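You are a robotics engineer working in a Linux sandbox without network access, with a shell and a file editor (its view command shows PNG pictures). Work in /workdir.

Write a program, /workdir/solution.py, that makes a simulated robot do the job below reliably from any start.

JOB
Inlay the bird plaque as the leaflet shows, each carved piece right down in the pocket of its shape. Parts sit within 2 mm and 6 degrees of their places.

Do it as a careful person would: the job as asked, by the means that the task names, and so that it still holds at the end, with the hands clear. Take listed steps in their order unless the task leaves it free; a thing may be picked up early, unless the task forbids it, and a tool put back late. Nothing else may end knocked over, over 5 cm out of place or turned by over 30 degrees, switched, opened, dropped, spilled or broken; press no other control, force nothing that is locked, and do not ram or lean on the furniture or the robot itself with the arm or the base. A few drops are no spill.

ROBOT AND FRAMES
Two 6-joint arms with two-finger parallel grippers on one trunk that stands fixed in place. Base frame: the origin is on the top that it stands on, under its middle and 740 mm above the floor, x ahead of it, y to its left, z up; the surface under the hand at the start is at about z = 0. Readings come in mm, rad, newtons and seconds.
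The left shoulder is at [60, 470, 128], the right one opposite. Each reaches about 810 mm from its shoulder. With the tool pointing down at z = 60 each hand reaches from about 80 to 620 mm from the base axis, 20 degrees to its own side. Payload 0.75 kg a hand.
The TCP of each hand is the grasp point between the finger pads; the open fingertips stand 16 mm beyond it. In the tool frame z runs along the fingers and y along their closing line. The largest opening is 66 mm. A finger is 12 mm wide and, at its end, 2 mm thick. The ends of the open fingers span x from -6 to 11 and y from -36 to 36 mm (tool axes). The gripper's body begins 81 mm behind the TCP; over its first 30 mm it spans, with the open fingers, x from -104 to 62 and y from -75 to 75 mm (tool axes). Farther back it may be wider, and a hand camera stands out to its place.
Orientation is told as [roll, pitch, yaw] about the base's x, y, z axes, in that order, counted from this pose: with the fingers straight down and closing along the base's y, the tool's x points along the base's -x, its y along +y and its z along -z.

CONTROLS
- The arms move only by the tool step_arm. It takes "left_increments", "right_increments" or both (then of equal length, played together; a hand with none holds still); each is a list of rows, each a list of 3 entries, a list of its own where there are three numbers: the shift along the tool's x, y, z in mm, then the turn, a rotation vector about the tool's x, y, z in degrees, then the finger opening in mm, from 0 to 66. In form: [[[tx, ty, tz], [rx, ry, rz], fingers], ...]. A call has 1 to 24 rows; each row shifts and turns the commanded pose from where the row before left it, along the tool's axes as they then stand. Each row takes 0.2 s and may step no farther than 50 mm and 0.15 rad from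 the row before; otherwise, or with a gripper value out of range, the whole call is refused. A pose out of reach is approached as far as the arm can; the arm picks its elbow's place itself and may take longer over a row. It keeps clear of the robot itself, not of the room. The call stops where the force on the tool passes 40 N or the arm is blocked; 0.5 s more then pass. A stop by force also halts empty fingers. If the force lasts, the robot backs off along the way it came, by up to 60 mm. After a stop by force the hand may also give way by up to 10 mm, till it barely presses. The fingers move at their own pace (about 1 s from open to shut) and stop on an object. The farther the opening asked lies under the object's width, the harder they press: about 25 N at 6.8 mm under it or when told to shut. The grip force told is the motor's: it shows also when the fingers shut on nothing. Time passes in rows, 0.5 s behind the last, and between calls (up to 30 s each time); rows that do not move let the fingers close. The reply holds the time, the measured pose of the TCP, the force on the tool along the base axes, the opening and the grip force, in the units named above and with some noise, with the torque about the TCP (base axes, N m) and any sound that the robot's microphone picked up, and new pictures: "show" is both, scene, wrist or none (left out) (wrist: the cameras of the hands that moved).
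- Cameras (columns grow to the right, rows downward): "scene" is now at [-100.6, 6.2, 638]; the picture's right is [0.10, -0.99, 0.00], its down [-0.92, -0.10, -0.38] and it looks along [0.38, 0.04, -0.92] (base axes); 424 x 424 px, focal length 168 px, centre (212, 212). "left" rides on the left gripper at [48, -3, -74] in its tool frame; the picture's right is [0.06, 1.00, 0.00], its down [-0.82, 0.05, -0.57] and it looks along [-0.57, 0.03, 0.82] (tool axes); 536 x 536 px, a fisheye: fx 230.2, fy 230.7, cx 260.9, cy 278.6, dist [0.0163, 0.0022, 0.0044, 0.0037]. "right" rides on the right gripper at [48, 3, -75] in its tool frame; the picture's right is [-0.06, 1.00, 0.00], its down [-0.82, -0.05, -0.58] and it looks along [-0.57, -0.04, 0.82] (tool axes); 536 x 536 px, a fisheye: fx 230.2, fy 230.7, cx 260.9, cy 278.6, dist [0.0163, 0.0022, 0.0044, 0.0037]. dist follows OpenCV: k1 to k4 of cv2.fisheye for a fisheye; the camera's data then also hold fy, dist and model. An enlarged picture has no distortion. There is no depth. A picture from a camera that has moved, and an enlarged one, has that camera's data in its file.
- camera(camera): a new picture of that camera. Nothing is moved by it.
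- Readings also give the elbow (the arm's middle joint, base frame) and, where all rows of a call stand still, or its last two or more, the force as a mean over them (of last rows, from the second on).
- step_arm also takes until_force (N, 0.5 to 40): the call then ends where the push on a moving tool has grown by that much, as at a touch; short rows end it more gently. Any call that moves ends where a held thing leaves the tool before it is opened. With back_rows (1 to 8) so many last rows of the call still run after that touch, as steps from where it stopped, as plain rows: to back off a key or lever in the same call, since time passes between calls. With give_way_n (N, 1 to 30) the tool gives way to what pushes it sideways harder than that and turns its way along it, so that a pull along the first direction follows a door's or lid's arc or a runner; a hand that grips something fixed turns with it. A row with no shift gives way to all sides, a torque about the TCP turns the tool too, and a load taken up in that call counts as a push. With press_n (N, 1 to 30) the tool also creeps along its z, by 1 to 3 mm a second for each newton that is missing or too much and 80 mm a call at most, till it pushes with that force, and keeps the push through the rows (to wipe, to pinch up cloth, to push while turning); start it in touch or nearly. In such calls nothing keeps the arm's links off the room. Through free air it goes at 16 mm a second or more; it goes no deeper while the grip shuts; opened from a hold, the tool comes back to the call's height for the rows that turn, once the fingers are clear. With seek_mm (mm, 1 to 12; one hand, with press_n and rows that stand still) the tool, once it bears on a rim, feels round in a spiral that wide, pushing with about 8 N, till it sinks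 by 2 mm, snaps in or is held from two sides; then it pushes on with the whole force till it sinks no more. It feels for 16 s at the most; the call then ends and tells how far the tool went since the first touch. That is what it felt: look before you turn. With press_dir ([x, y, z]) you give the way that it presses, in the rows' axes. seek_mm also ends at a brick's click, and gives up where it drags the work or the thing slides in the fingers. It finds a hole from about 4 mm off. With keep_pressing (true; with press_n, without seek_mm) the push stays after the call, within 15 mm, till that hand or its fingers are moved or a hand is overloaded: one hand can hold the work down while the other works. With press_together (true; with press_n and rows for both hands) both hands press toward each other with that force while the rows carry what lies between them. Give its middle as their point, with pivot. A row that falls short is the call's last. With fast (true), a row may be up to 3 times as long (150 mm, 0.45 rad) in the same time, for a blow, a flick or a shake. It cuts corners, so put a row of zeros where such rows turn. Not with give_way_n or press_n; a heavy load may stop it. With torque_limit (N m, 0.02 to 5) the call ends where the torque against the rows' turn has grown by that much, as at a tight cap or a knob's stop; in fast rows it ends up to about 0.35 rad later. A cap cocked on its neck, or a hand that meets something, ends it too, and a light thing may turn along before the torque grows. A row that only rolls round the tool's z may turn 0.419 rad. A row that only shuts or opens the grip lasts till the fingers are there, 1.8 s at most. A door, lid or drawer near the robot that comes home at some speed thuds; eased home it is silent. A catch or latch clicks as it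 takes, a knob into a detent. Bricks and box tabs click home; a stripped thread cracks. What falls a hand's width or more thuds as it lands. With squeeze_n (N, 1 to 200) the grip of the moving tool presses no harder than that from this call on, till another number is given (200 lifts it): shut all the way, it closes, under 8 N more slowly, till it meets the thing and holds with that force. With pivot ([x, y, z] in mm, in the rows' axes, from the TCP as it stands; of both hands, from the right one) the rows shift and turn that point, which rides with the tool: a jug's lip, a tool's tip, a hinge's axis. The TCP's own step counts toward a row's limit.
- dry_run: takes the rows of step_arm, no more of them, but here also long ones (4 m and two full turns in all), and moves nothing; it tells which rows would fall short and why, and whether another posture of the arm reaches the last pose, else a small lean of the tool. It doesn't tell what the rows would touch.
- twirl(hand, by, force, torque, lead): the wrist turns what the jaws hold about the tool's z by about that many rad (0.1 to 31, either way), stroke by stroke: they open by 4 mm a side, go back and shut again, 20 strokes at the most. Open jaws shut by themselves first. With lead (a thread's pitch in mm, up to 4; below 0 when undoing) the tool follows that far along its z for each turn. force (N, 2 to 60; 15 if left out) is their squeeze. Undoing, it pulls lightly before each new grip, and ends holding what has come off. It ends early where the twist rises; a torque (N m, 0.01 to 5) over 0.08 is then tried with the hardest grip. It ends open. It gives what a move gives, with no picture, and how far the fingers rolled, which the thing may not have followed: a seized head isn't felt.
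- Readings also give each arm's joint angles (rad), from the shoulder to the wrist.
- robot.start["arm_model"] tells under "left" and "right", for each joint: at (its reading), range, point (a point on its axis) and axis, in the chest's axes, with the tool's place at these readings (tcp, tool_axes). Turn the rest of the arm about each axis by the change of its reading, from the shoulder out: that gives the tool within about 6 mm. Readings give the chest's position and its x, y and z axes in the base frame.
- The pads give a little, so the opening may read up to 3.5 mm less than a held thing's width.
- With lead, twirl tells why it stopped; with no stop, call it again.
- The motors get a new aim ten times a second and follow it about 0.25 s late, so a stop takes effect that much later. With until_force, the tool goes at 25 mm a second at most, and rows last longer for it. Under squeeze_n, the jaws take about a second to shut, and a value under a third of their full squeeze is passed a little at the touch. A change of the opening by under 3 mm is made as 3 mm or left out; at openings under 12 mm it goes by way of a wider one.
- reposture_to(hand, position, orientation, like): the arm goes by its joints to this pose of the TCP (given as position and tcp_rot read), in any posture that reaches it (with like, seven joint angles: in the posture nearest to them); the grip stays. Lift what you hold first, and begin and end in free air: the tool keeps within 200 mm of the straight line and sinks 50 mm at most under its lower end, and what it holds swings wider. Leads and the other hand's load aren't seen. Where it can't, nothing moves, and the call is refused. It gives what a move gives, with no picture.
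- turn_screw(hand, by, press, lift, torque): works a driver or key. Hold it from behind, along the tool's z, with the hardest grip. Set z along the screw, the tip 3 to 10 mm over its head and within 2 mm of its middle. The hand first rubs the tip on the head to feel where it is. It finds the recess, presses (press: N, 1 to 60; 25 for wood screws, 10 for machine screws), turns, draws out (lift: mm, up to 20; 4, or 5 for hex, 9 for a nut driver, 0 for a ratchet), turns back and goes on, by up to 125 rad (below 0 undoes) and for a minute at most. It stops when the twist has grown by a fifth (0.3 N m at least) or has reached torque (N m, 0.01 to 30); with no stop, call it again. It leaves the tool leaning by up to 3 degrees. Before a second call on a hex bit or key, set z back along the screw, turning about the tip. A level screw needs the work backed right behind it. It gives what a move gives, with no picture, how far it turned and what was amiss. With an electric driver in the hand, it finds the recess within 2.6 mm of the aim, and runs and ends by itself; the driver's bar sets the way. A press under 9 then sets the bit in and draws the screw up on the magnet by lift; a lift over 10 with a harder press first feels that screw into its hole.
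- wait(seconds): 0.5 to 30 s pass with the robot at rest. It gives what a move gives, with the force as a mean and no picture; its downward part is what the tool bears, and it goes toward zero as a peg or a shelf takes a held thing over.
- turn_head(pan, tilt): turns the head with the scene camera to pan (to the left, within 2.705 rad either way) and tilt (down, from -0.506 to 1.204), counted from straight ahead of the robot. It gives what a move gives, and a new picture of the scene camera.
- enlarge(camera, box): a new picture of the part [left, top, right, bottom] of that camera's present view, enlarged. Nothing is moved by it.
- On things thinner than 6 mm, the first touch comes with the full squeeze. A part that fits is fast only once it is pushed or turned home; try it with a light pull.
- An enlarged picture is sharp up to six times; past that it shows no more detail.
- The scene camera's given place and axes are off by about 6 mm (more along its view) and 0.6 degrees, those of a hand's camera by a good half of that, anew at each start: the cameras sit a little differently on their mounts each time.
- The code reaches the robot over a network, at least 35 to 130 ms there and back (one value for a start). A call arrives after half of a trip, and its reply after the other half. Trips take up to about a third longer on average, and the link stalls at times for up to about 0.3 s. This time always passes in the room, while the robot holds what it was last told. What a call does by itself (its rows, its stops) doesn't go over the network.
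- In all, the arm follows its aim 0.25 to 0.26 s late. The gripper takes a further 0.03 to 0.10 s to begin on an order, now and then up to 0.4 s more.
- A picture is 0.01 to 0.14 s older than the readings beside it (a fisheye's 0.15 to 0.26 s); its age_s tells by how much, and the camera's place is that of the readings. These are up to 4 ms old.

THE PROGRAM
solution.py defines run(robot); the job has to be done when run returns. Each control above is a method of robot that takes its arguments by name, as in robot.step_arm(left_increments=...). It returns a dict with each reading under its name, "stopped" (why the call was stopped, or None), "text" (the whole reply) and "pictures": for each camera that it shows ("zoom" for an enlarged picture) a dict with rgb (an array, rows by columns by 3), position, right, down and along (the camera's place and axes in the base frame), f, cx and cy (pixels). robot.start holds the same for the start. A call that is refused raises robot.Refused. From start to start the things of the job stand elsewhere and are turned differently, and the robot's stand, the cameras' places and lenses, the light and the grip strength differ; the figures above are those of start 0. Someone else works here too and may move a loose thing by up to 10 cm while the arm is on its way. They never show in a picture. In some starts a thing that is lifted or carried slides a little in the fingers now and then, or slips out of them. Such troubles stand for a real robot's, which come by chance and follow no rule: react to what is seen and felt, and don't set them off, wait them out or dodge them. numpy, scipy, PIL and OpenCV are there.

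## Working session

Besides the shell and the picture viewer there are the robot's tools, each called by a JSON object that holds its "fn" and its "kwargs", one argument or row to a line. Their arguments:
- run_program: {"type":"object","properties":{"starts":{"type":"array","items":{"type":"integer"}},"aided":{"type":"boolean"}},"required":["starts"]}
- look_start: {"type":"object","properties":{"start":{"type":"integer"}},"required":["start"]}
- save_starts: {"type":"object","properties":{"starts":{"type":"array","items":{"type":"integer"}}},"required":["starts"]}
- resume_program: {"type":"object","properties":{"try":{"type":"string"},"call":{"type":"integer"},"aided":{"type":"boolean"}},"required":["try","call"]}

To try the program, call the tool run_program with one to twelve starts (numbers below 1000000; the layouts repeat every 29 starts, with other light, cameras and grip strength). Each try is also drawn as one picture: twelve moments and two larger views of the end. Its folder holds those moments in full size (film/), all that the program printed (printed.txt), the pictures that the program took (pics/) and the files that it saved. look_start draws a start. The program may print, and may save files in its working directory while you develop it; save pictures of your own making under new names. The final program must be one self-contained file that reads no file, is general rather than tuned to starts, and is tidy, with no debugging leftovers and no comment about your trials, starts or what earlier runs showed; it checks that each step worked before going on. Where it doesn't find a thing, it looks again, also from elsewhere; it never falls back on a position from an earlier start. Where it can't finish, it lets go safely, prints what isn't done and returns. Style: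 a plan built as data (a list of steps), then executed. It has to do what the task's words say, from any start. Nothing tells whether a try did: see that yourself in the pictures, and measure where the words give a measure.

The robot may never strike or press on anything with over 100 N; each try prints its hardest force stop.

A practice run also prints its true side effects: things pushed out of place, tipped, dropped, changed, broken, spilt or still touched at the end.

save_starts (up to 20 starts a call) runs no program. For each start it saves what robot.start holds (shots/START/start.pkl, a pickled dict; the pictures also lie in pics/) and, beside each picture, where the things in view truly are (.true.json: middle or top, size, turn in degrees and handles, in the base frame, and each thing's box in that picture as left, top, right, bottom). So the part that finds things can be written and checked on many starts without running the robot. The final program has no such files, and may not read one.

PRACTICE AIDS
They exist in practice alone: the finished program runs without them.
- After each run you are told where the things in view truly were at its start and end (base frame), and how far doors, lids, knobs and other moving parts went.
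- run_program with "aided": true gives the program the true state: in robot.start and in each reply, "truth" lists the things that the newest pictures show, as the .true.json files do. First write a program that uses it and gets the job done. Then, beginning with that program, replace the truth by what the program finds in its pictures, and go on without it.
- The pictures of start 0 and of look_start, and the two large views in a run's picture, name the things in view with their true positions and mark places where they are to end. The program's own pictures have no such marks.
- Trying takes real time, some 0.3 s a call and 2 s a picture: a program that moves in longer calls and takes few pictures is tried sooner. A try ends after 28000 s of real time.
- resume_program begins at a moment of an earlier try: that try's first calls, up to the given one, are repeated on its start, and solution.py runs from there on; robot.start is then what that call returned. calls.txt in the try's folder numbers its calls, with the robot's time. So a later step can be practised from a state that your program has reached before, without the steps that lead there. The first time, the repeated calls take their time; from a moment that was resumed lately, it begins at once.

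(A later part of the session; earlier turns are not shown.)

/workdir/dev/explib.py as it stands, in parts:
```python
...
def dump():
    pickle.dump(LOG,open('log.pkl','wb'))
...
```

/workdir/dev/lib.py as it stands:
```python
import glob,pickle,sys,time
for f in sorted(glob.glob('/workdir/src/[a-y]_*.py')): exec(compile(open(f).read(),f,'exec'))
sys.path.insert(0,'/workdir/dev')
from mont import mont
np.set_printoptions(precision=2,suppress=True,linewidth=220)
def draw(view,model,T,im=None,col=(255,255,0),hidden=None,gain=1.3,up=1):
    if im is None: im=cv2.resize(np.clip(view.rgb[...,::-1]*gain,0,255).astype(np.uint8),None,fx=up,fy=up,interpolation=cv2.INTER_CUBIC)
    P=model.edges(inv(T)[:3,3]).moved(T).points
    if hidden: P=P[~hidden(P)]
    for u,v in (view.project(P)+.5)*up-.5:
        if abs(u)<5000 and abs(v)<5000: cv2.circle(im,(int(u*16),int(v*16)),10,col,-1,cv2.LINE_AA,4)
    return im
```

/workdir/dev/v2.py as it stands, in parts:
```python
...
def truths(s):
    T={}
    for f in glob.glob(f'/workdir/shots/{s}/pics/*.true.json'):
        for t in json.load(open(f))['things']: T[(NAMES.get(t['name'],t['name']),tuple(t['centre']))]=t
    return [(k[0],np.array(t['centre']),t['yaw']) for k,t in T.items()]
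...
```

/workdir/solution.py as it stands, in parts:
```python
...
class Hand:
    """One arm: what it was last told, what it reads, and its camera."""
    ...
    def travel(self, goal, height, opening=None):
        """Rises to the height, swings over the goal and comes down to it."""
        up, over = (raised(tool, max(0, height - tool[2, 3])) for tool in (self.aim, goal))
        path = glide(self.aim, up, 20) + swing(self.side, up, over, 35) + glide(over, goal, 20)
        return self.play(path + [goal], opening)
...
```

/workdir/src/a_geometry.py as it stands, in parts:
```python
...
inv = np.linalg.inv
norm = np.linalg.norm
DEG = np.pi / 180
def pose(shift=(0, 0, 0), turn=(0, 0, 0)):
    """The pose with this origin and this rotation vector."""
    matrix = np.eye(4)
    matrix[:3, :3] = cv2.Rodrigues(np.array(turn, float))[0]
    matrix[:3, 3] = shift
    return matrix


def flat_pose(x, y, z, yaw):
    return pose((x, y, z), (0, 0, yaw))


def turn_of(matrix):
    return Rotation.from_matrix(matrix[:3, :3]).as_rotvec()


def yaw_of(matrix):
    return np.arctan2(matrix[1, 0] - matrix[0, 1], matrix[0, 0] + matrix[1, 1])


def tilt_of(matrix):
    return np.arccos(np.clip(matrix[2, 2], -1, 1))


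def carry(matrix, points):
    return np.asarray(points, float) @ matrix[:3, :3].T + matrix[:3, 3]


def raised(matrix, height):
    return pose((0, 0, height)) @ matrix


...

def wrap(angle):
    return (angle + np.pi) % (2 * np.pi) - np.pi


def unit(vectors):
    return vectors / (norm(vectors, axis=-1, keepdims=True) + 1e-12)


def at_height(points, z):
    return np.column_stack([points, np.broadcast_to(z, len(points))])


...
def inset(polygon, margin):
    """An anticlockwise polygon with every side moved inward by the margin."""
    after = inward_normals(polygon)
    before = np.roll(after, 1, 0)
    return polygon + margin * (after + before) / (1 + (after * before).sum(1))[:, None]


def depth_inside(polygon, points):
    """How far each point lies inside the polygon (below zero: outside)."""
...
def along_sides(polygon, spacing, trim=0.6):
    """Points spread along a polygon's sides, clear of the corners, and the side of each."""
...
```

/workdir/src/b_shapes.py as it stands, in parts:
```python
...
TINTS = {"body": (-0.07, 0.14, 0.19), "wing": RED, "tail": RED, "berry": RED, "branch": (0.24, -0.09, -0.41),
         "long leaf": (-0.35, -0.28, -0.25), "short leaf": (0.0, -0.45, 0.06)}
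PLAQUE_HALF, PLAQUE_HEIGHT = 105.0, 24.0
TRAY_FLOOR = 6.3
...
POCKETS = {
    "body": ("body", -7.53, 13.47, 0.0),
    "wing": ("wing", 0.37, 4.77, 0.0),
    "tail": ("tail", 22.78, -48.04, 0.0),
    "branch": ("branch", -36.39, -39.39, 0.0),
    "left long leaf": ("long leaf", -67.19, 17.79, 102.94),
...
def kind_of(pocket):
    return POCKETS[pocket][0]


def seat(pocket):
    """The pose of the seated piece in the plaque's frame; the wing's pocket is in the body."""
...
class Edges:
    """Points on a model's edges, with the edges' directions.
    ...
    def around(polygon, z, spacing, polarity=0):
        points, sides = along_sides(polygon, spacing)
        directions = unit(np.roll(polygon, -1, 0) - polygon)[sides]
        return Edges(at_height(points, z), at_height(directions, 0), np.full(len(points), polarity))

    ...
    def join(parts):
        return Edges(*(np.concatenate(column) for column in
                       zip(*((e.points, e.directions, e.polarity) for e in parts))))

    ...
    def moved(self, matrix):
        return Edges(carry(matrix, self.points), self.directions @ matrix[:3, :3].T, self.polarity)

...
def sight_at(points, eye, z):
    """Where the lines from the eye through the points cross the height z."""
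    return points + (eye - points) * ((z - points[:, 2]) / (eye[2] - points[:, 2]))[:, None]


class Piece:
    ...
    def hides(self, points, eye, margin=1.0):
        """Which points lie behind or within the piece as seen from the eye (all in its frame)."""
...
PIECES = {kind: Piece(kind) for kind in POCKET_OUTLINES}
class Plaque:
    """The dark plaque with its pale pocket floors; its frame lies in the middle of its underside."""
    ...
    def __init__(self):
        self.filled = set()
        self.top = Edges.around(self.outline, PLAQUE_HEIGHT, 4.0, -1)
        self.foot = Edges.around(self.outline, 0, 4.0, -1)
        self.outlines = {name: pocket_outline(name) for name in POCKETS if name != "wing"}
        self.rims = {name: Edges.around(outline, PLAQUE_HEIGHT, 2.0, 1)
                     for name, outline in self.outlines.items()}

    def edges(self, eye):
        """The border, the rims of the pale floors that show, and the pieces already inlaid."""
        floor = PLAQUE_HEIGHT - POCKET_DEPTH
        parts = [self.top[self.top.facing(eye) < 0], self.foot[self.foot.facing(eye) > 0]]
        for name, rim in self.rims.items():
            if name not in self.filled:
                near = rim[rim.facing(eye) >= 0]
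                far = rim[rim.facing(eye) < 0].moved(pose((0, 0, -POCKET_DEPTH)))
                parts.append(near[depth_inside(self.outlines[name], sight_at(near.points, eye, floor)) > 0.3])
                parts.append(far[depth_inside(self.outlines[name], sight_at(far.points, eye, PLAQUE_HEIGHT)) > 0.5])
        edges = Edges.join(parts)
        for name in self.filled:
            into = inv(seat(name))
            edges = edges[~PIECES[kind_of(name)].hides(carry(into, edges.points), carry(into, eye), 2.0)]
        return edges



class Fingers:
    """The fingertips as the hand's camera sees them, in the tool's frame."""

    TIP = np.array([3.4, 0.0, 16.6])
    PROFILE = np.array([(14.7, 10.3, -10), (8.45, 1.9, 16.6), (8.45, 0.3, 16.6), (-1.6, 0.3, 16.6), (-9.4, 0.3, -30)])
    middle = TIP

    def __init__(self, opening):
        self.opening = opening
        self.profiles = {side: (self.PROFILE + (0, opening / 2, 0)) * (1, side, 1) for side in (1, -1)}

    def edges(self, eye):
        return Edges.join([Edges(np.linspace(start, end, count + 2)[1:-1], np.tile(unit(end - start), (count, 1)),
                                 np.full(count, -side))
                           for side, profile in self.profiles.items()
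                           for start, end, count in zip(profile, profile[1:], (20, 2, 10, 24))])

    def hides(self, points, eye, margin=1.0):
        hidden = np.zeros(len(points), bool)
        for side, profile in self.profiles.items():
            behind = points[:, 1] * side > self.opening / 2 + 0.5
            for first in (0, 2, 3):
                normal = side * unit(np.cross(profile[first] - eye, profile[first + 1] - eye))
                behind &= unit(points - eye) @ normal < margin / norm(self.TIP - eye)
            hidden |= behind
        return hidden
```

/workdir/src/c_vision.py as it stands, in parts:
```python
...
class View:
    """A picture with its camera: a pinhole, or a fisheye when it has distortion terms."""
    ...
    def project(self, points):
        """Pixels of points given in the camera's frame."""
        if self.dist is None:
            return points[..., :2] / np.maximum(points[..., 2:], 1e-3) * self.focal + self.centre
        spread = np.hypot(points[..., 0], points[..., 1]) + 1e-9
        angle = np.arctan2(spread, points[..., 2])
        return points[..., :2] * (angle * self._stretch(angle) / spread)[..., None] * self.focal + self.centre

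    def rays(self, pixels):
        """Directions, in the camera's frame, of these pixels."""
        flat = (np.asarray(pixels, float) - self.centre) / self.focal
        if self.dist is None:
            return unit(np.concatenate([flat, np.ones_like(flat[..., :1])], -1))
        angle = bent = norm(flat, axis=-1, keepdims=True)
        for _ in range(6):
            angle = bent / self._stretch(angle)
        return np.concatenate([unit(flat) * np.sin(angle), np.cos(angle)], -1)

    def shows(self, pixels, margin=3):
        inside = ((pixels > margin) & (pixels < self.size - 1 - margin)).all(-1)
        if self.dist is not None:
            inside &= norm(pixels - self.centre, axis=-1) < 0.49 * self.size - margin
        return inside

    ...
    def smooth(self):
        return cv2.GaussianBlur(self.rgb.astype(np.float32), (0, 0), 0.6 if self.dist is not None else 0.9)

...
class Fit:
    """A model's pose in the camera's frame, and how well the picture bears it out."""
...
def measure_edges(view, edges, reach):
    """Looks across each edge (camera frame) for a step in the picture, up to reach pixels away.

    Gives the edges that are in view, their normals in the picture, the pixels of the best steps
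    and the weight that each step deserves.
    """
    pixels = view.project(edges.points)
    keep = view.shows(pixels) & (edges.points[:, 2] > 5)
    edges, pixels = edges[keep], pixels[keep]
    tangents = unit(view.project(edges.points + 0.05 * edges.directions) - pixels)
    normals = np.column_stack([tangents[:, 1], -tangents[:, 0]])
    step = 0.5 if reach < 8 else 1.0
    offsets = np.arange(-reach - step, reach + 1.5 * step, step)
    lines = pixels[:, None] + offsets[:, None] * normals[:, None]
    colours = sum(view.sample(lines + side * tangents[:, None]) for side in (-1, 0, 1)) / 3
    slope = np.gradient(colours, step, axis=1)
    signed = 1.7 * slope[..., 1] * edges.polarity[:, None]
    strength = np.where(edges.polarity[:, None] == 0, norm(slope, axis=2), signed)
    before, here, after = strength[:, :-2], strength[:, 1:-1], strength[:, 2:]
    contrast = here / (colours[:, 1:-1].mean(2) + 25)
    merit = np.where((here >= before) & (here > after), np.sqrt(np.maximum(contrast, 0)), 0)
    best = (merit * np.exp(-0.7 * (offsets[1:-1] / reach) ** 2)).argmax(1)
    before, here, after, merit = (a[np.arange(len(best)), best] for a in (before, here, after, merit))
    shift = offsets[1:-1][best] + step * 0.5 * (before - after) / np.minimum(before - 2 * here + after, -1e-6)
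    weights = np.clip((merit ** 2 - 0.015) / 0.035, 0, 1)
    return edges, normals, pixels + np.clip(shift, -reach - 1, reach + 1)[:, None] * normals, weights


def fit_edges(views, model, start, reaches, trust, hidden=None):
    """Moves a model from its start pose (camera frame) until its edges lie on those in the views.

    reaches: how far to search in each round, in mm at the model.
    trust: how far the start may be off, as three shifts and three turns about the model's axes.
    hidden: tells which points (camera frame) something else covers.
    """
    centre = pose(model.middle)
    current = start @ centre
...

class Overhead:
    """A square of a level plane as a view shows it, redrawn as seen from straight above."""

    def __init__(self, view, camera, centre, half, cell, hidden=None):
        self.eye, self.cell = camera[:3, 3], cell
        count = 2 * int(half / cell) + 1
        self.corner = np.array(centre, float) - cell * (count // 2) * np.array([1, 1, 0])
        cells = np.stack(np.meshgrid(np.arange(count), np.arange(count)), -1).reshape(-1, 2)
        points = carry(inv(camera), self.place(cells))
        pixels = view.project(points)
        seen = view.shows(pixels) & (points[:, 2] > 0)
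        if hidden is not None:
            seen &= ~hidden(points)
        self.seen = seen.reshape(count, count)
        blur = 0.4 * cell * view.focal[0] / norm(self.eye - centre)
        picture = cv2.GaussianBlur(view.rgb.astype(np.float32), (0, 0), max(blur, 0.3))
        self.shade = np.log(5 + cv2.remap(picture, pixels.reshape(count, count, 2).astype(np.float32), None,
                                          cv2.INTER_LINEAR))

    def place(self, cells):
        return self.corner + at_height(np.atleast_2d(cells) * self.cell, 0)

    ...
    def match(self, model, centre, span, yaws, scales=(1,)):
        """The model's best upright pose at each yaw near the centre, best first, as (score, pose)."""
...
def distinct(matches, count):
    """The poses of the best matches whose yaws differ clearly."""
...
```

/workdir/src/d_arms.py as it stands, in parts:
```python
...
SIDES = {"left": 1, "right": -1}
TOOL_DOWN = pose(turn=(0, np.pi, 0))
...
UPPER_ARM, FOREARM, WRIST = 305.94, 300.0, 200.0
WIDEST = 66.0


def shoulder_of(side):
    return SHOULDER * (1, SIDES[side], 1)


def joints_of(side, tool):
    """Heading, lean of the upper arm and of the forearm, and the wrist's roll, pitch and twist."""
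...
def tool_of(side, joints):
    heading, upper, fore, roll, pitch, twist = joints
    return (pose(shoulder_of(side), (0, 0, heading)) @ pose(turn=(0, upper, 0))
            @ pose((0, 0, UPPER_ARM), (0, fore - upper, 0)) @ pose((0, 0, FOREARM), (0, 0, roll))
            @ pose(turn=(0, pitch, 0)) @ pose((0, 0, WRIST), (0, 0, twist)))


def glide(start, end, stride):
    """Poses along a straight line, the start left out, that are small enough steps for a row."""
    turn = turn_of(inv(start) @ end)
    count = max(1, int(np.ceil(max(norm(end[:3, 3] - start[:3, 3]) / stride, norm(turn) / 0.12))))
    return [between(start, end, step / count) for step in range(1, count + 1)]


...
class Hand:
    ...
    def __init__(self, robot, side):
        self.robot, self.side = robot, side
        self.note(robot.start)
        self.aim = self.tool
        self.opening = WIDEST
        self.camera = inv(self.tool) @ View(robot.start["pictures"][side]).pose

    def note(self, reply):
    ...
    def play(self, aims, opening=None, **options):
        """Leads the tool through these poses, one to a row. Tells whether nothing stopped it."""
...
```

View /workdir/pics/m.png

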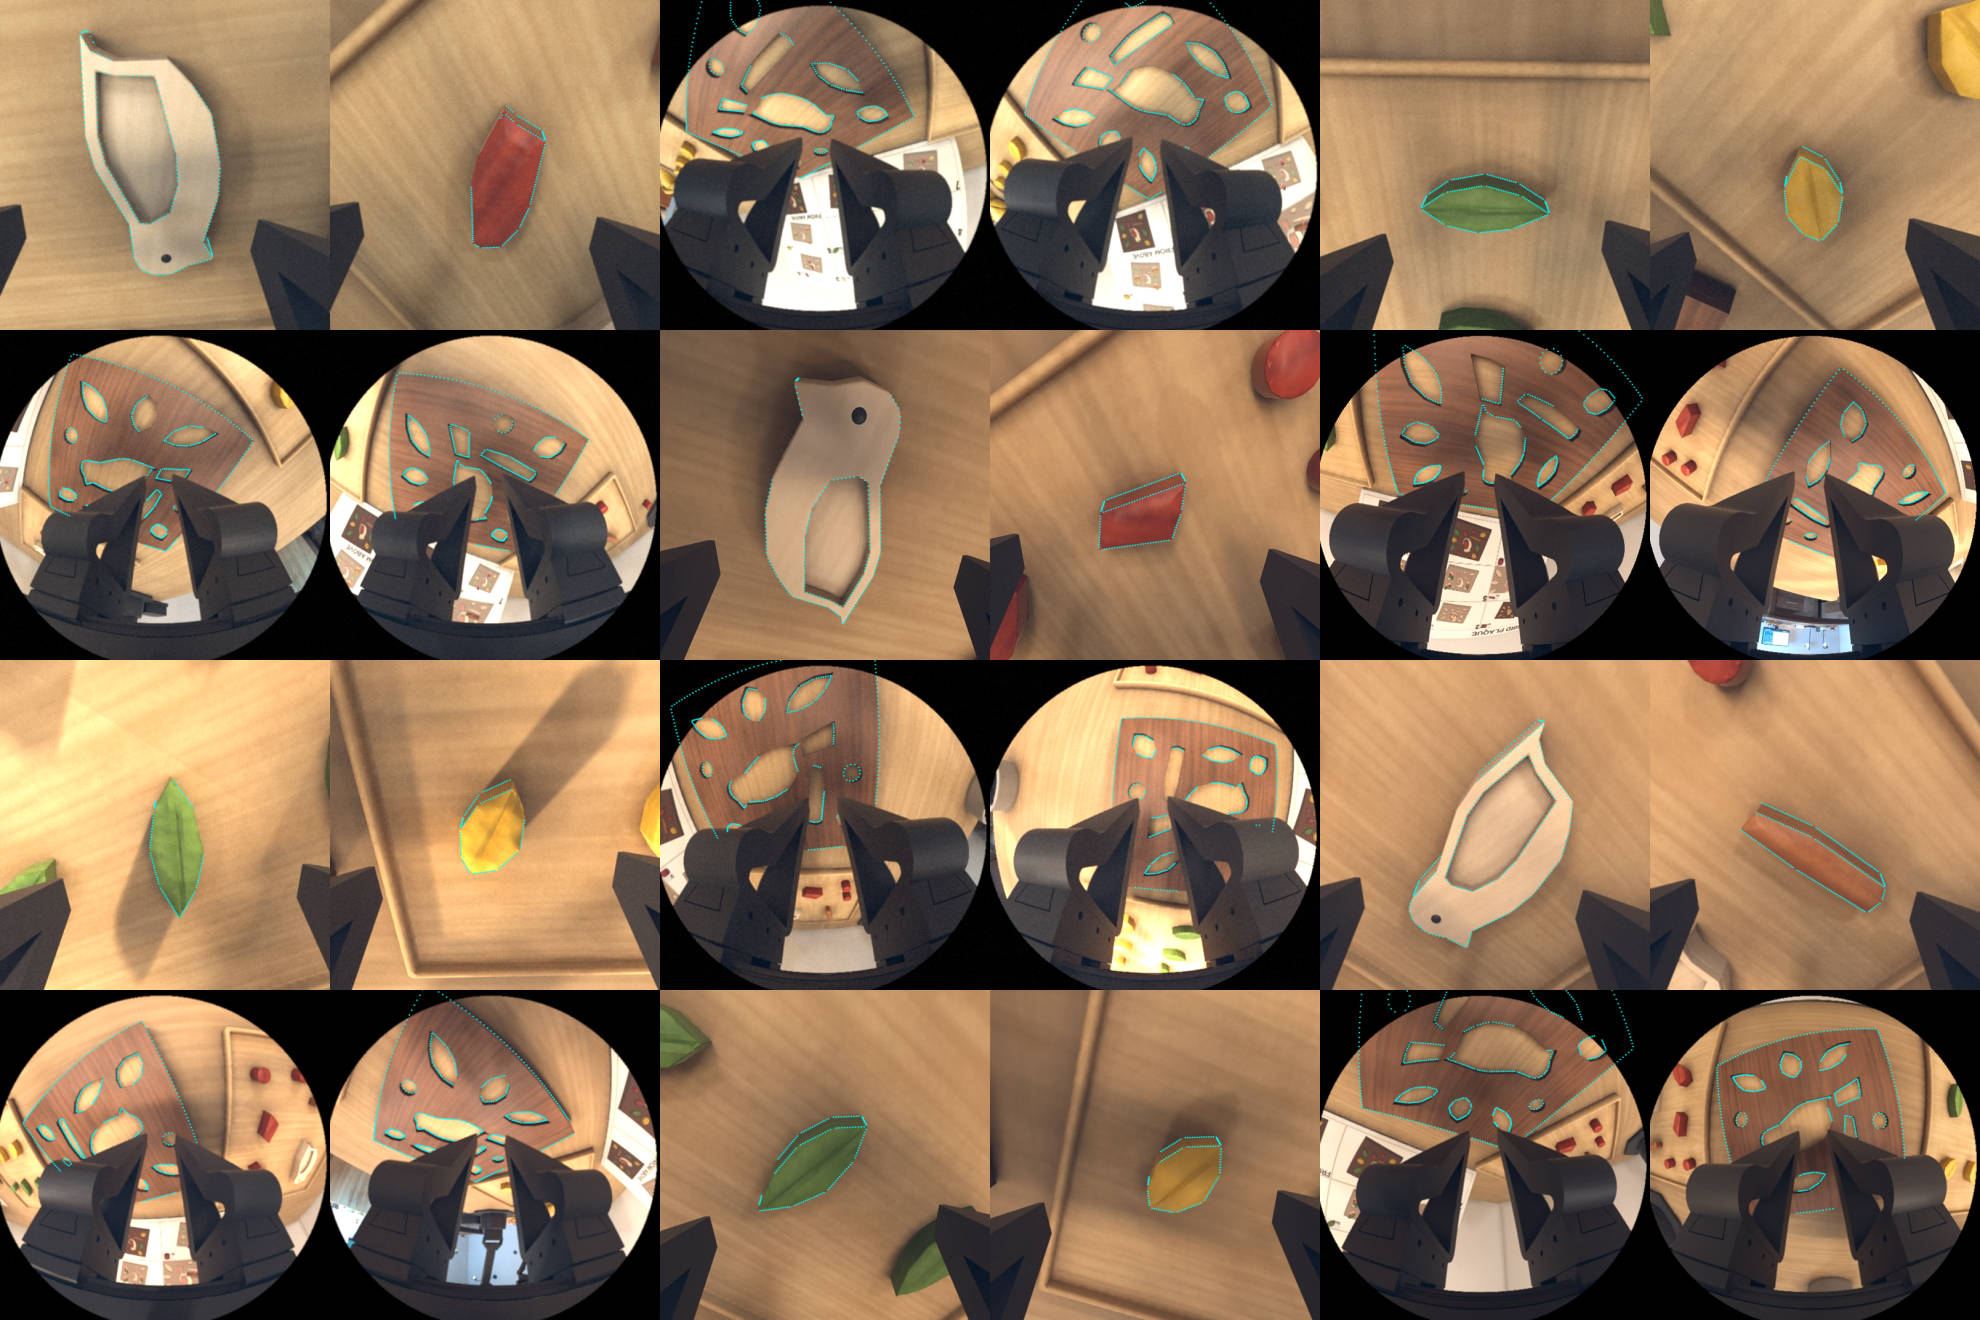

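```bash
cd /workdir && python3 - <<'E'
s=open('src/b_shapes.py').read()
s=s.replace('''class Fingers:''','''class Tray:
    """A shallow wooden tray, known by its rim."""

    outline = np.array([(-145, -130), (145, -130), (145, 130), (-145, 130)], float)
    height = 15.0
    radius = 195.0
    middle = np.array([0, 0, height])
    rim = Edges.around(inset(outline, 2.5), height - 3, 6.0)

    def edges(self, eye):
        return self.rim


class Fingers:''')
s=s.replace('''        self.filled = set()
''','''        self.filled = {}
''').replace('''        for name in self.filled:
            into = inv(seat(name))''','''        for name, frame in self.filled.items():
            into = inv(frame)''').replace("The border, the rims of the pale floors that show, and the pieces already inlaid.","The border and the rims of the pale floors, where no inlaid piece hides them.")
open('src/b_shapes.py','w').write(s)

s=open('src/d_arms.py').read()
s=s.replace('''WIDEST = 66.0
''','''WIDEST = 66.0
SLACK = np.array([0.007, 0.014, 0.0, 0.006, 0.007, 0.014])
SHAKE = (1.5, -1.3, 1.1, -0.95, 0.8, -0.6, 0.4, -0.2, 0.0, 0.0)
''')
s=s.replace('''        self.camera = inv(self.tool) @ View(robot.start["pictures"][side]).pose
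''','''        self.lens = View(robot.start["pictures"][side])
        self.camera = self.told_camera = inv(self.tool) @ self.lens.pose
        self.held = None
''')
s+='''
    def settle(self, goal, tolerance, tries=4, opening=None):
        """Brings the reading to the goal. A fading shake frees the joints from their friction."""
        aim = goal
        for _ in range(tries):
            joints = joints_of(self.side, aim)
            shake = [tool_of(self.side, joints + share * SLACK) for share in SHAKE]
            if not self.play(glide(self.aim, aim, 12) + shake, opening):
                return False
            print("   settle", np.round((self.tool - goal)[:3, 3], 1), np.round(turn_of(inv(goal) @ self.tool) / DEG, 1)) #dbg
            if apart(self.tool, goal) < tolerance:
                break
            aim = pose(goal[:3, 3] - self.tool[:3, 3]) @ aim @ pose(turn=turn_of(inv(self.tool) @ goal))
        return True

    def look(self, point=None, half=None):
        """A picture from this hand: the whole of it, or a square round a point in the base frame.

        The view's pose is the camera's as the fingertips have shown it to sit on the hand.
        """
        if point is None:
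            picture = self.robot.camera(camera=self.side)["pictures"][self.side]
        else:
            box = self.lens.box(carry(inv(self.tool @ self.camera), point), half)
            picture = self.robot.enlarge(camera=self.side, box=box)["pictures"]["zoom"]
        view = View(picture)
        self.tool = view.pose @ inv(self.told_camera)
        view.pose = self.tool @ self.camera
        return view

    def covers(self, points):
        """Which points (camera frame) lie behind the fingers."""
        return Fingers(self.width).hides(carry(self.camera, points), self.camera[:3, 3])

    def calibrate(self):
        """Finds how the camera sits on the hand from where it sees the fingertips."""
        fingers = Fingers(self.width)
        view = self.look(carry(self.tool, (3, 0, 10)), 50)
        edges = fingers.edges(None).moved(inv(self.told_camera))
        outward = 4 * view.normals(edges) * edges.polarity[:, None]
        shifts = np.array(list(itertools.product(range(-9, 10), range(-9, 10), np.arange(-15, 16, 2.5))))
        pixels = np.round(view.project(edges.points + shifts[:, None])[None] + [[outward], [-outward]]).astype(int)
        pixels = np.clip(pixels, 0, view.size - 1)
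        beside, within = np.log(view.smooth[..., 0] + 10)[pixels[..., 1], pixels[..., 0]]
        best = shifts[np.clip(beside - within, 0, 0.4).mean(1).argmax()]
        fit = fit_edges(view, fingers, pose(best) @ inv(self.told_camera), (2, 1, 0.6), (3, 0.004))
        print("calibrate", self.side, round(fit.support, 2), np.round((inv(fit.pose) - self.told_camera)[:3, 3], 1)) #dbg
        if fit.support > 0.6:
            self.camera = inv(fit.pose)
        return fit.support > 0.6

'''
open('src/d_arms.py','w').write(s)

s=open('src/a_geometry.py').read()
s=s.replace('''def wrap(angle):''','''def apart(first, second, radius=30):
    """How far a thing of this radius moves from one pose to the other."""
    return np.hypot(norm(first[:3, 3] - second[:3, 3]), radius * norm(turn_of(inv(first) @ second)))


def wrap(angle):''')
open('src/a_geometry.py','w').write(s)

s=open('src/c_vision.py').read()
a=s.index("    def rays(self"); b=s.index("    def shows(")
s=s[:a]+'''    def normals(self, edges):
        """Unit steps in the picture to the left of the edges."""
        tangents = unit(self.project(edges.points + 0.05 * edges.directions) - self.project(edges.points))
        return tangents[:, ::-1] * (1, -1)

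    def box(self, point, half):
        """The square of pixels that takes in this many mm round a point in the camera's frame."""
        depth = point[2] if self.dist is None else norm(point)
        reach = int(np.clip(half * self.focal[0] / depth, self.size / 12 + 1, self.size / 3))
        column, row = np.clip(self.project(point), reach, self.size - reach).astype(int).tolist()
        return [column - reach, row - reach, column + reach, row + reach]

'''+s[b:]
s=s.replace('''    tangents = unit(view.project(edges.points + 0.05 * edges.directions) - pixels)
    normals = np.column_stack([tangents[:, 1], -tangents[:, 0]])
''','''    normals = view.normals(edges)
    tangents = normals[:, ::-1] * (-1, 1)
''')
a=s.index("def fit_edges("); b=s.index("class Overhead")
s=s[:a]+'''def fit_edges(view, model, start, reaches, trust, hidden=None):
    """Moves a model from its start pose (camera frame) until its edges lie on those in the view.

    reaches: how far to search in each round, in mm at the model.
    trust: how far the start may be off, in shift and in turn, or for each of the model's six axes.
    hidden: tells which points (camera frame) something else covers.
    """
    trust = np.repeat(trust, 6 // len(trust))
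    stiffness = np.diag(1 / np.square(trust))
    noise = 0.25 if view.dist is not None else 0.45
    centre = pose(model.middle)
    current = start @ centre
    for reach in reaches:
        frame = current @ inv(centre)
        edges = model.edges(inv(frame)[:3, 3]).moved(frame)
        if hidden is not None:
            edges = edges[~hidden(edges.points)]
        pixels = max(reach * view.focal[0] / norm(current[:3, 3]), 2.0)
        edges, normals, targets, weights = measure_edges(view, edges, pixels)
        if len(edges) < 12:
            return Fit(frame, 0.0, 0, trust)
        points = carry(inv(current), edges.points)
        for softness in (0.6, 0.4, 0.25, 0.2):
            placed = carry(current, points)
            here = view.project(placed)
            errors = ((here - targets) * normals).sum(1)
            slide = np.column_stack([((view.project(placed + 0.01 * axis) - here) * normals).sum(1) / 0.01
                                     for axis in current[:3, :3].T])
            jacobian = np.hstack([slide, np.cross(points, slide)])
            scale = max(softness * pixels, 1.5 * noise)
            weight = weights / (1 + (errors / scale) ** 2) ** 2 / (3 * scale ** 2)
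            away = inv(start @ centre) @ current
            hessian = stiffness + jacobian.T @ (jacobian * weight[:, None])
            gradient = stiffness @ np.concatenate([away[:3, 3], turn_of(away)]) + jacobian.T @ (weight * errors)
            change = -np.linalg.solve(hessian, gradient)
            current = current @ pose(change[:3], change[3:])
    agreeing = int(((np.abs(errors) < 2.5 * noise) & (weights > 0.15)).sum())
    return Fit(current @ inv(centre), agreeing / len(errors), agreeing, np.sqrt(np.diag(inv(hessian))))


'''+s[b:]
s=s.replace("def __init__(self, view, camera, centre, half, cell, hidden=None):\n        self.eye, self.cell = camera[:3, 3], cell","def __init__(self, view, centre, half, cell, hidden=None):\n        self.eye, self.cell = view.pose[:3, 3], cell").replace("carry(inv(camera), self.place(cells))","carry(inv(view.pose), self.place(cells))")
open('src/c_vision.py','w').write(s)
E
cat > src/e_table.py <<'E'
# ----------------------------------------------------------------------------- what lies on the table

SURVEY_TILES = ((280, 290), (310, 20), (290, -260))
UPRIGHT = (5, 5, 5, 0.01, 0.01, 0.2)


@dataclass(eq=False)
class Loose:
    """A piece that lies about, with its pose in the base frame."""
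    kind: str
    frame: np.ndarray
    merit: float = 1.0


def yaws_of(kind, step):
    return [0.0] if kind == "berry" else np.arange(0, 360, step) * DEG


def slid(frame, eye, model, z):
    """The pose moved along the line of sight until the model's foot is at this height."""
    top = sight_at(carry(frame, [(0, 0, model.height)]), eye, z + model.height)[0]
    return flat_pose(*top[:2], z, yaw_of(frame))


def footprint(frame, model):
    return carry(frame, at_height(model.outline, 0))[:, :2]


class Table:
    """The plaque, the trays and the loose pieces as the scene camera last showed them."""

    def __init__(self, robot):
        self.robot = robot
        self.lens = View(robot.start["pictures"]["scene"])
        self.plaque = Plaque()
        self.frame = None
        self.trays = []
        self.loose = []

    def survey(self, kinds):
        """Looks the table over for the plaque, the trays and the pieces of these kinds."""
        views = []
        for tile in SURVEY_TILES:
            box = self.lens.box(carry(inv(self.lens.pose), (*tile, 20)), 245)
            views.append(View(self.robot.enlarge(camera="scene", box=box)["pictures"]["zoom"]))
        self.frame = self.find_plaque(views[1])
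        self.trays = [self.find_tray(views[index], SURVEY_TILES[index]) for index in (0, 2)]
        self.loose = []
        found = [piece for view, tile in zip(views, SURVEY_TILES) for piece in self.find_pieces(view, tile, kinds)]
        for piece in sorted(found, key=lambda piece: -piece.merit):
            middle = piece.frame[None, :2, 3]
            if all(depth_inside(outline, middle)[0] < -3 for outline in self.footprints()):
                self.loose.append(piece)
        print("survey", None if self.frame is None else (self.frame[:2, 3].round(), round(yaw_of(self.frame) / DEG)), [t[:2, 3].round() for t in self.trays], [(p.kind, p.frame[:3, 3].round(), round(p.merit, 2)) for p in self.loose]) #dbg

    def find_plaque(self, view):
        centre = np.array([*SURVEY_TILES[1], PLAQUE_HEIGHT])
        matches = Overhead(view, centre, 300, 3).match(self.plaque, centre, 180, np.arange(0, 360, 3) * DEG)
        fit = max((fit_edges(view, self.plaque, inv(view.pose) @ frame, (6, 3, 1.5), UPRIGHT)
                   for frame in distinct(matches, 4)), key=lambda fit: fit.support)
        print("plaque support", round(fit.support, 2)) #dbg
        return slid(view.pose @ fit.pose, view.pose[:3, 3], self.plaque, 0) if fit.support > 0.55 else None

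    @staticmethod
    def find_tray(view, tile):
        centre = np.array([*tile, Tray.height])
        return Overhead(view, centre, 300, 3).match(Tray(), centre, 150, np.arange(-30, 31, 2) * DEG)[0][1]

    def find_pieces(self, view, tile, kinds):
        overhead = Overhead(view, (*tile, 23), 240, 1.25)
        for kind in kinds:
            model = PIECES[kind]
            for spot in overhead.spots(TINTS[kind], min(model.radius, 25), 12):
                matches = overhead.match(model, spot, 0.4 * model.radius + 3, yaws_of(kind, 10))
                if matches[0][0] > 0.4:
                    fit = max((fit_edges(view, model, inv(view.pose) @ frame, (3, 1.5), UPRIGHT)
                               for frame in distinct(matches, 2)), key=lambda fit: fit.support)
                    if fit.support > 0.7:
                        frame = self.grounded(view.pose @ fit.pose, view.pose[:3, 3], model)
                        yield Loose(kind, frame, fit.support * matches[0][0])

    def grounded(self, frame, eye, model):
        """A piece's pose, slid along the line of sight onto whatever it stands on."""
        grounds = [(tray, Tray, TRAY_FLOOR) for tray in self.trays]
        if self.frame is not None:
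            grounds.insert(0, (self.frame, Plaque, PLAQUE_HEIGHT))
        for ground, shape, z in grounds:
            resting = slid(frame, eye, model, z)
            if depth_inside(footprint(ground, shape), resting[None, :2, 3])[0] > 0:
                return resting
        return slid(frame, eye, model, 0)

    def footprints(self, but=None):
        """The outlines of all pieces, loose or inlaid."""
        inlaid = [] if self.frame is None else [footprint(self.frame @ frame, PIECES[kind_of(name)])
                                                for name, frame in self.plaque.filled.items()]
        return inlaid + [footprint(piece.frame, PIECES[piece.kind]) for piece in self.loose if piece is not but]

    def room(self, points, but=None):
        """How far each point (base frame) is from whatever reaches up to its height."""
        room = np.full(len(points), 200.0)
        solids = [(self.frame, self.plaque)]
        solids += [(self.frame @ frame, PIECES[kind_of(name)]) for name, frame in self.plaque.filled.items()]
        solids += [(piece.frame, PIECES[piece.kind]) for piece in self.loose if piece is not but]
        for frame, model in solids:
            low = points[:, 2] < frame[2, 3] + model.height - 0.3
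            if low.any():
                room[low] = np.minimum(room[low], -depth_inside(footprint(frame, model), points[low]))
        for tray in self.trays:
            to_rim = np.abs(depth_inside(footprint(tray, Tray), points) - 2.5) - 3
            room = np.where(points[:, 2] < Tray.height + 1, np.minimum(room, to_rim), room)
        return room

E
cat > src/f_planning.py <<'E'
# ----------------------------------------------------------------------------- choosing hands and grips

TIP_HEIGHT = 7.0
TRAVEL_HEIGHT = 88.0
PICK_GAP, RELEASE_GAP = 16.0, 9.0
HAND_CORNERS = np.array(list(itertools.product((-104, 62), (-75, 75), (-81, -111))) + [(68, 0, -62)], float)


@dataclass(eq=False)
class Grip:
    """A way to hold a piece: the tool's pose in the piece's frame, and the width between the pads."""
    tool: np.ndarray
    width: float
    cost: float


def pinches(outline):
    """Where two pads meet an outline squarely, as (firmness, heading, middle, width)."""
    rim = along_sides(outline, 0.25, 0)[0]
    found = []
    for heading in np.arange(0, 180, 2) * DEG:
        axes = pose(turn=(0, 0, heading))[:2, :2]
        along, across = (rim @ axes).T
        for offset in range(-10, 11, 2):
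            under = np.abs(along - offset) < 5.5
            if not under.any():
                continue
            high, low = across[under].max(), across[under].min()
            first, second = along[under & (across > high - 0.35)], along[under & (across < low + 0.35)]
            overlap = min(first.max(), second.max()) - max(first.min(), second.min())
            if overlap > 1.5 and high - low < WIDEST - 14:
                found.append((overlap - 0.3 * abs(offset), heading, axes @ (offset, (high + low) / 2), high - low))
    kept = []
    for pinch in sorted(found, key=lambda pinch: -pinch[0]):
        if all(abs(np.sin(pinch[1] - other[1])) > 0.3 for other in kept):
            kept.append(pinch)
    return kept


@functools.cache
def grips_of(kind):
    """Each pinch, both ways round, with the hand upright or leaning about its closing line."""
    grips = []
    pad = pose((0, 0, 4) - Fingers.TIP)
    for firmness, heading, middle, width in pinches(PIECES[kind].outline)[:1 if kind == "berry" else 3]:
        for turn, lean in itertools.product((0, np.pi), np.arange(-30, 31, 10) * DEG):
            z = TIP_HEIGHT + 5 * abs(np.sin(lean)) + 4 * np.cos(lean)
            tool = flat_pose(*middle, z, heading + turn) @ TOOL_DOWN @ pose(turn=(0, lean, 0)) @ pad
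            grips.append(Grip(tool, width, (lean / (20 * DEG)) ** 2 - 0.15 * firmness))
    return grips


def turns_of(kind):
    """The turns that leave a piece as it was."""
    return [flat_pose(0, 0, 0, step * 15 * DEG) for step in range(24 if kind == "berry" else 1)]


def strain(side, tool, spare=1.0):
    """How awkward it is for an arm to come down to this pose; infinite where it must not.

    spare is the share of the usual margin that is kept for later corrections.
    """
    corners = carry(tool, HAND_CORNERS)
    leaflet = (500 + 0.35 * corners[:, 2] - corners[:, 0]).min()
    post = np.hypot(np.maximum(corners[:, 0], 0), corners[:, 1]).min()
    if (leaflet < 8 * spare or post < 40 + 15 * spare or np.abs(corners[:, 1]).max() > 535 - 15 * spare
            or corners[:, 2].min() < carry(tool, Fingers.TIP)[2] + 28 + 7 * spare):
        return np.inf
    cost = np.exp(-leaflet / 15)
    for stop in (tool, raised(tool, max(25, TRAVEL_HEIGHT - tool[2, 3]))):
        span = norm(stop[:3, 3] - WRIST * stop[:3, 2] - shoulder_of(side))
        _, upper, _, roll, pitch, twist = joints_of(side, stop)
        if (span > 598 - 12 * spare or upper < 0.05 * spare - 0.1 or abs(roll) > 1.2
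                or not 0.3 < pitch < 2.17 - 0.1 * spare or abs(twist) > 3.0 - 0.2 * spare):
            return np.inf
        cost += np.exp((span - 586) / 20) + 0.04 * twist ** 2
    return cost


def crowding(table, tool, width, gap, but=None):
    """A cost for fingers that would come near other things."""
    spots = [(x, side * (width / 2 + out), 15) for x in (-3.5, 3.4, 10.3) for side in (1, -1)
             for out in (2, gap / 2 + 1, gap / 2 + 6)]
    return 0.25 * max(0.0, 5 - table.room(carry(tool, spots), but).min()) ** 2


def best_stop(table, side, kind, frame, grip, gap, but=None, spare=1.0):
    """The least cost of holding a piece at this pose with this grip, and the piece's pose for it."""
    options = [(np.inf, frame)]
    for turn in turns_of(kind):
        tool = frame @ turn @ grip.tool
        cost = strain(side, tool, spare)
        if cost < np.inf:
            options.append((cost + crowding(table, tool, grip.width, gap, but), frame @ turn))
    return min(options, key=lambda option: option[0])


def choose_grip(table, piece, goal):
    """The hand and grip that take a loose piece and, if any can, bring it to the goal as well.

    Gives the cost, the side, the grip and the piece's pose to take it at.
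    """
    options = [(np.inf, None, None, None)]
    for side, grip in itertools.product(SIDES, grips_of(piece.kind)):
        cost, frame = best_stop(table, side, piece.kind, piece.frame, grip, PICK_GAP, piece)
        if cost < np.inf:
            onward = best_stop(table, side, piece.kind, goal, grip, RELEASE_GAP, piece)[0]
            options.append((grip.cost + cost + min(onward, 8), side, grip, frame))
    return min(options, key=lambda option: option[0])


def choose_relay(table, side, kind, grip, goal):
    """A free place on the table where this hand can stand the piece for a better grip."""
    spots = np.array(list(itertools.product(range(80, 221, 20), range(-160, 161, 20), [1.0])))
    room = table.room(spots) - PIECES[kind].radius
    stretch = np.max([norm(spots[:, :2] - shoulder_of(other)[:2], axis=1) for other in SIDES], 0)
    spots = spots[np.argsort(np.exp(-room / 12) * 12 + np.exp((stretch - 560) / 20) + np.exp((110 - spots[:, 0]) / 20))]
    onward = [(other, next_grip, next_grip.cost + best_stop(table, other, kind, goal, next_grip, RELEASE_GAP)[0])
              for other, next_grip in itertools.product(SIDES, grips_of(kind))]
    onward = sorted((option for option in onward if option[2] < np.inf), key=lambda option: option[2])[:8]
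    options = [(np.inf, None)]
    for count, spot in enumerate(spots):
        for yaw in yaws_of(kind, 15):
            cost, frame = best_stop(table, side, kind, flat_pose(*spot[:2], 0, yaw), grip, RELEASE_GAP)
            if cost < np.inf and onward:
                options.append((cost + min(later + best_stop(table, other, kind, frame, next_grip, PICK_GAP)[0]
                                           for other, next_grip, later in onward), frame))
        best = min(options, key=lambda option: option[0])
        if best[0] < 3 + count:
            break
    return best[1]

E
cat > dev/p1.py <<'E'
from v2 import *
for k in PIECES: print(k,[(round(p[0],1),round(p[1]/DEG),p[2].round(1),round(p[3],1)) for p in pinches(PIECES[k].outline)[:3]])
YAW={'long leaf':90,'short leaf':90,'branch':8}
for s in map(int,sys.argv[1:]):
    TR=truths(s); T=Table.__new__(Table); T.plaque=Plaque(); T.trays=[flat_pose(*c[:2],0,(y+90)*DEG) for n,c,y in TR if 'tray' in n]
    T.frame=[flat_pose(*c[:2],0,y*DEG) for n,c,y in TR if 'plaque' in n][0]
    T.loose=[Loose(n,flat_pose(*c[:2],6.3 if c[2]>12 else 0,(y+YAW.get(n,0))*DEG)) for n,c,y in TR if n in PIECES]
    out=[]; t0=time.time()
    for pk in POCKETS:
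        k=kind_of(pk); goal=T.frame@seat(pk); c=[p for p in T.loose if p.kind==k]
        if not c: out.append('missing'); continue
        p=min(c,key=lambda p:choose_grip(T,p,goal)[0]); txt=''
        for i in range(3):
            cost,side,grip,fr=choose_grip(T,p,goal)
            if side is None: txt+='NONE'; break
            T.loose.remove(p); txt+='%s%d:%.0f'%(side[0],round((np.pi-tilt_of(grip.tool))/DEG),cost)
            if best_stop(T,side,k,goal,grip,RELEASE_GAP)[0]<8: break
            f=choose_relay(T,side,k,grip,goal)
            if f is None: txt+='NORELAY'; break
            p=Loose(k,f); T.loose.append(p); txt+='>' 
        T.plaque.filled[pk]=seat(pk); out.append(txt)
    print(s,' '.join(out),'%.0fs'%(time.time()-t0))
E
cd dev; python3 p1.py $(seq 0 28) | sed 's/np.float64//g; s/array//g'
```

```text
body [((3.2), 118, ([-2. , -1.1]), (43.6))]
wing [((5.3), 112, ([0.2, 0.1]), (24.7)), ((4.2), 6, ([-0.2,  1.9]), (50.6))]
tail [((3.5), 110, ([-0.4, -0.2]), (17.8)), ((2.8), 172, ([0.2, 1.1]), (28.5))]
branch [((10.7), 172, ([-0. , -0.3]), (14.6))]
long leaf [((7.0), 10, ([-0.1,  0.3]), (20.1)), ((3.5), 166, ([-0. , -0.2]), (21.1))]
short leaf [((6.8), 22, ([-0.1,  0.3]), (24.4)), ((3.6), 166, ([-0.1, -0.3]), (23.8)), ((-0.1), 128, ([-4.1,  4.4]), (27.6))]
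berry [((4.9), 12, ([-0.,  0.]), (17.7)), ((4.9), 102, ([0., 0.]), (17.7)), ((4.9), 78, ([-0.,  0.]), (17.7))]
0 l0:0 l10:-0 l0:-0 l0:-2 r20:1 r10:0 r0:-1 r30:2 r0:-1 r0:7>l0:-1 l10:-0 l20:0 2s
1 l0:1 l10:0 l0:1 l0:-1 r20:1 r10:0 r0:-1 r30:2 r0:-1 r0:7>l0:-1 l20:1 l10:-0 2s
2 l0:1 l10:-0 l0:1 l0:-1 r20:1 r20:1 r0:-1 r30:3 r0:-0 r10:1 l20:1 l30:2 2s
3 l0:1 l0:0 l10:1 l20:1 r0:-1 r20:2 r30:2 r0:-1 r20:1 r10:0 l0:-1 l20:1 2s
4 l10:1 l10:0 l0:1 l0:-1 r30:2 r10:-0 r0:-1 r30:2 r0:-1 r0:7>l0:-1 l20:2 l20:1 2s
5 l10:1 l10:0 l0:1 l0:-1 r30:2 r10:1 r0:-0 r30:3 r0:-0 r0:7>l0:-1 l20:1 l0:-1 3s
6 l0:0 l0:-0 l0:-0 l0:-2 r30:2 r10:0 r0:-1 r30:2 r0:-1 r0:7>l0:-1 l10:-0 l20:0 2s
7 l10:0 l10:-0 l0:-0 l0:-1 r0:7>l0:-1 r20:2 r0:-0 r0:7>l0:0 r0:-0 r20:2 l20:1 l10:-0 3s
8 l10:-0 l10:0 l0:-0 l0:-1 r20:1 r0:-0 r20:1 r10:0 r10:-0 r0:7>l0:-0 l10:-0 l20:0 2s
9 l10:0 l10:-0 l0:-0 l0:-1 r0:7>l0:-1 r30:3 r0:-1 r0:7>l0:-0 r10:-0 r20:2 l20:1 l10:-0 3s
10 l0:0 l0:-0 l10:1 l0:-1 r0:-1 r20:1 r10:1 r0:-0 r20:0 r0:-1 l0:-1 l20:1 2s
11 l10:0 l0:-0 l0:-0 l0:-2 r30:2 r0:-1 r0:-1 r20:1 r0:-1 r30:3 l10:-0 l10:-0 2s
12 l10:0 l10:-0 l0:0 l0:-1 r30:2 r10:0 r0:-1 r30:3 r0:-1 r0:7>l0:-1 l20:1 l10:-0 2s
13 l10:0 l10:0 l0:-0 l0:-1 r20:2 r0:-1 r10:1 r20:1 r0:-0 r30:3 l20:1 l0:-1 3s
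14 l10:0 l10:-0 l0:-0 l0:-1 r30:2 r20:1 r0:-1 r0:7>l0:-1 r0:-0 r20:2 l10:0 l10:-0 2s
15 l0:0 l0:-0 l10:1 l0:-1 r10:0 r30:2 r0:0 r30:2 r20:1 r0:-1 l0:-1 l10:0 2s
16 l10:1 l10:0 l0:0 l0:-1 r30:2 r10:0 r0:-1 r30:2 r0:-1 r0:7>l0:-1 l20:1 l10:-0 2s
17 l10:0 l10:0 l0:-0 l0:-1 r10:1 r0:-1 r10:0 r0:-0 r0:-0 r30:2 l10:0 l10:-0 2s
18 l0:0 l10:-0 l0:0 l0:-1 r20:1 r10:-0 r0:-1 r30:2 r0:-1 r10:1 l10:0 l10:-0 2s
19 l0:0 l0:-0 l0:1 l10:-1 r20:1 r0:7>l0:-1 r0:7>l10:-0 r20:2 r30:2 r0:-1 l0:-1 l10:0 3s
20 l0:0 l10:-0 l0:0 l0:-2 r30:2 r10:0 r0:-1 r30:3 r0:-1 r0:7>l0:-1 l10:0 l10:-0 2s
21 l10:0 l10:-0 l0:-0 l0:-1 r0:7>l0:-1 r0:-0 r0:-0 r20:1 r0:-1 r30:3 l10:-0 l20:0 2s
22 l10:-0 l10:-0 l0:-0 l0:-1 r10:1 r0:-1 r10:-0 r0:-1 r0:-1 r30:2 l10:-0 l10:-0 2s
23 l0:0 l0:-0 l0:-0 l0:-2 r20:1 r0:-0 r0:-1 r30:2 r0:-1 r30:3 l0:-0 l10:-0 2s
24 l0:0 l10:0 l20:1 l0:-1 r10:-0 r30:2 r10:1 r20:2 r20:1 r0:-1 l0:-1 l20:1 2s
25 l10:0 l10:0 l0:-0 l0:-1 r20:1 r0:-1 r10:0 r10:0 r0:-0 r30:2 l20:1 l10:-0 2s
26 l10:0 l10:0 l0:-0 l0:-1 r0:7>l0:-1 r0:-0 r0:-0 r30:2 r0:-1 r0:7>l0:-1 l20:1 l20:0 2s
27 l10:0 l10:-0 l0:-0 l10:-1 r0:7>l0:-1 r20:3 r10:-0 l30:2 r10:-0 r0:7>l0:-1 l10:1 l20:0 2s
28 l10:0 l10:0 l0:-0 l0:-1 r30:3 r10:0 r0:-1 r30:2 r0:-1 r0:7>l0:-1 l20:1 l20:0 2s
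```

```bash
cd /workdir && cat > dev/e7.py <<'E'
import pickle
def run(robot):
    LOG=[]; rs=np.random.RandomState(1)
    H={s:Hand(robot,s) for s in SIDES}
    for s,h in H.items(): h.travel(flat_pose(340,330*SIDES[s],270,-.4*SIDES[s])@TOOL_DOWN,0)
    dec=lambda n:[(-1)**i*(1-i/n) for i in range(n)]
    P={'none':[0,0],'a1':np.array(dec(8))*1,'a1.5':np.array(dec(8))*1.5,'a2.2':np.array(dec(8))*2.2,'a3':np.array(dec(8))*3,'long2':np.array(dec(16))*2,'slow1.5':np.repeat(dec(6),2)*1.5}
    for s,h in H.items():
        g0=flat_pose(330,40,100,-.7*SIDES[s])@TOOL_DOWN@pose(turn=(0,-.3*(s=='right'),0))
        h.travel(g0,110)
        for name,pat in P.items():
            for k in range(6):
                g=pose(rs.randn(3)*6)@g0@pose(turn=rs.randn(3)*.02); aim=g; E=[]
                for i in range(3):
                    q=joints_of(s,aim); h.play(glide(h.aim,aim,12)+[tool_of(s,q+a*SLACK) for a in list(pat)+[0,0]])
                    E.append(np.r_[(h.tool-g)[:3,3],turn_of(inv(g)@h.tool)/DEG,1000*(joints_of(s,h.tool)-q)])
                    aim = pose(g[:3, 3] - h.tool[:3, 3]) @ aim @ pose(turn=turn_of(inv(h.tool) @ g))
                LOG.append((s,name,np.array(E)))
        h.travel(flat_pose(340,330*SIDES[s],270,-.4*SIDES[s])@TOOL_DOWN,0)
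    pickle.dump(LOG,open('log.pkl','wb'))
E
cat src/[a-d]_*.py dev/e7.py > solution.py
```

```text
(no output)
```

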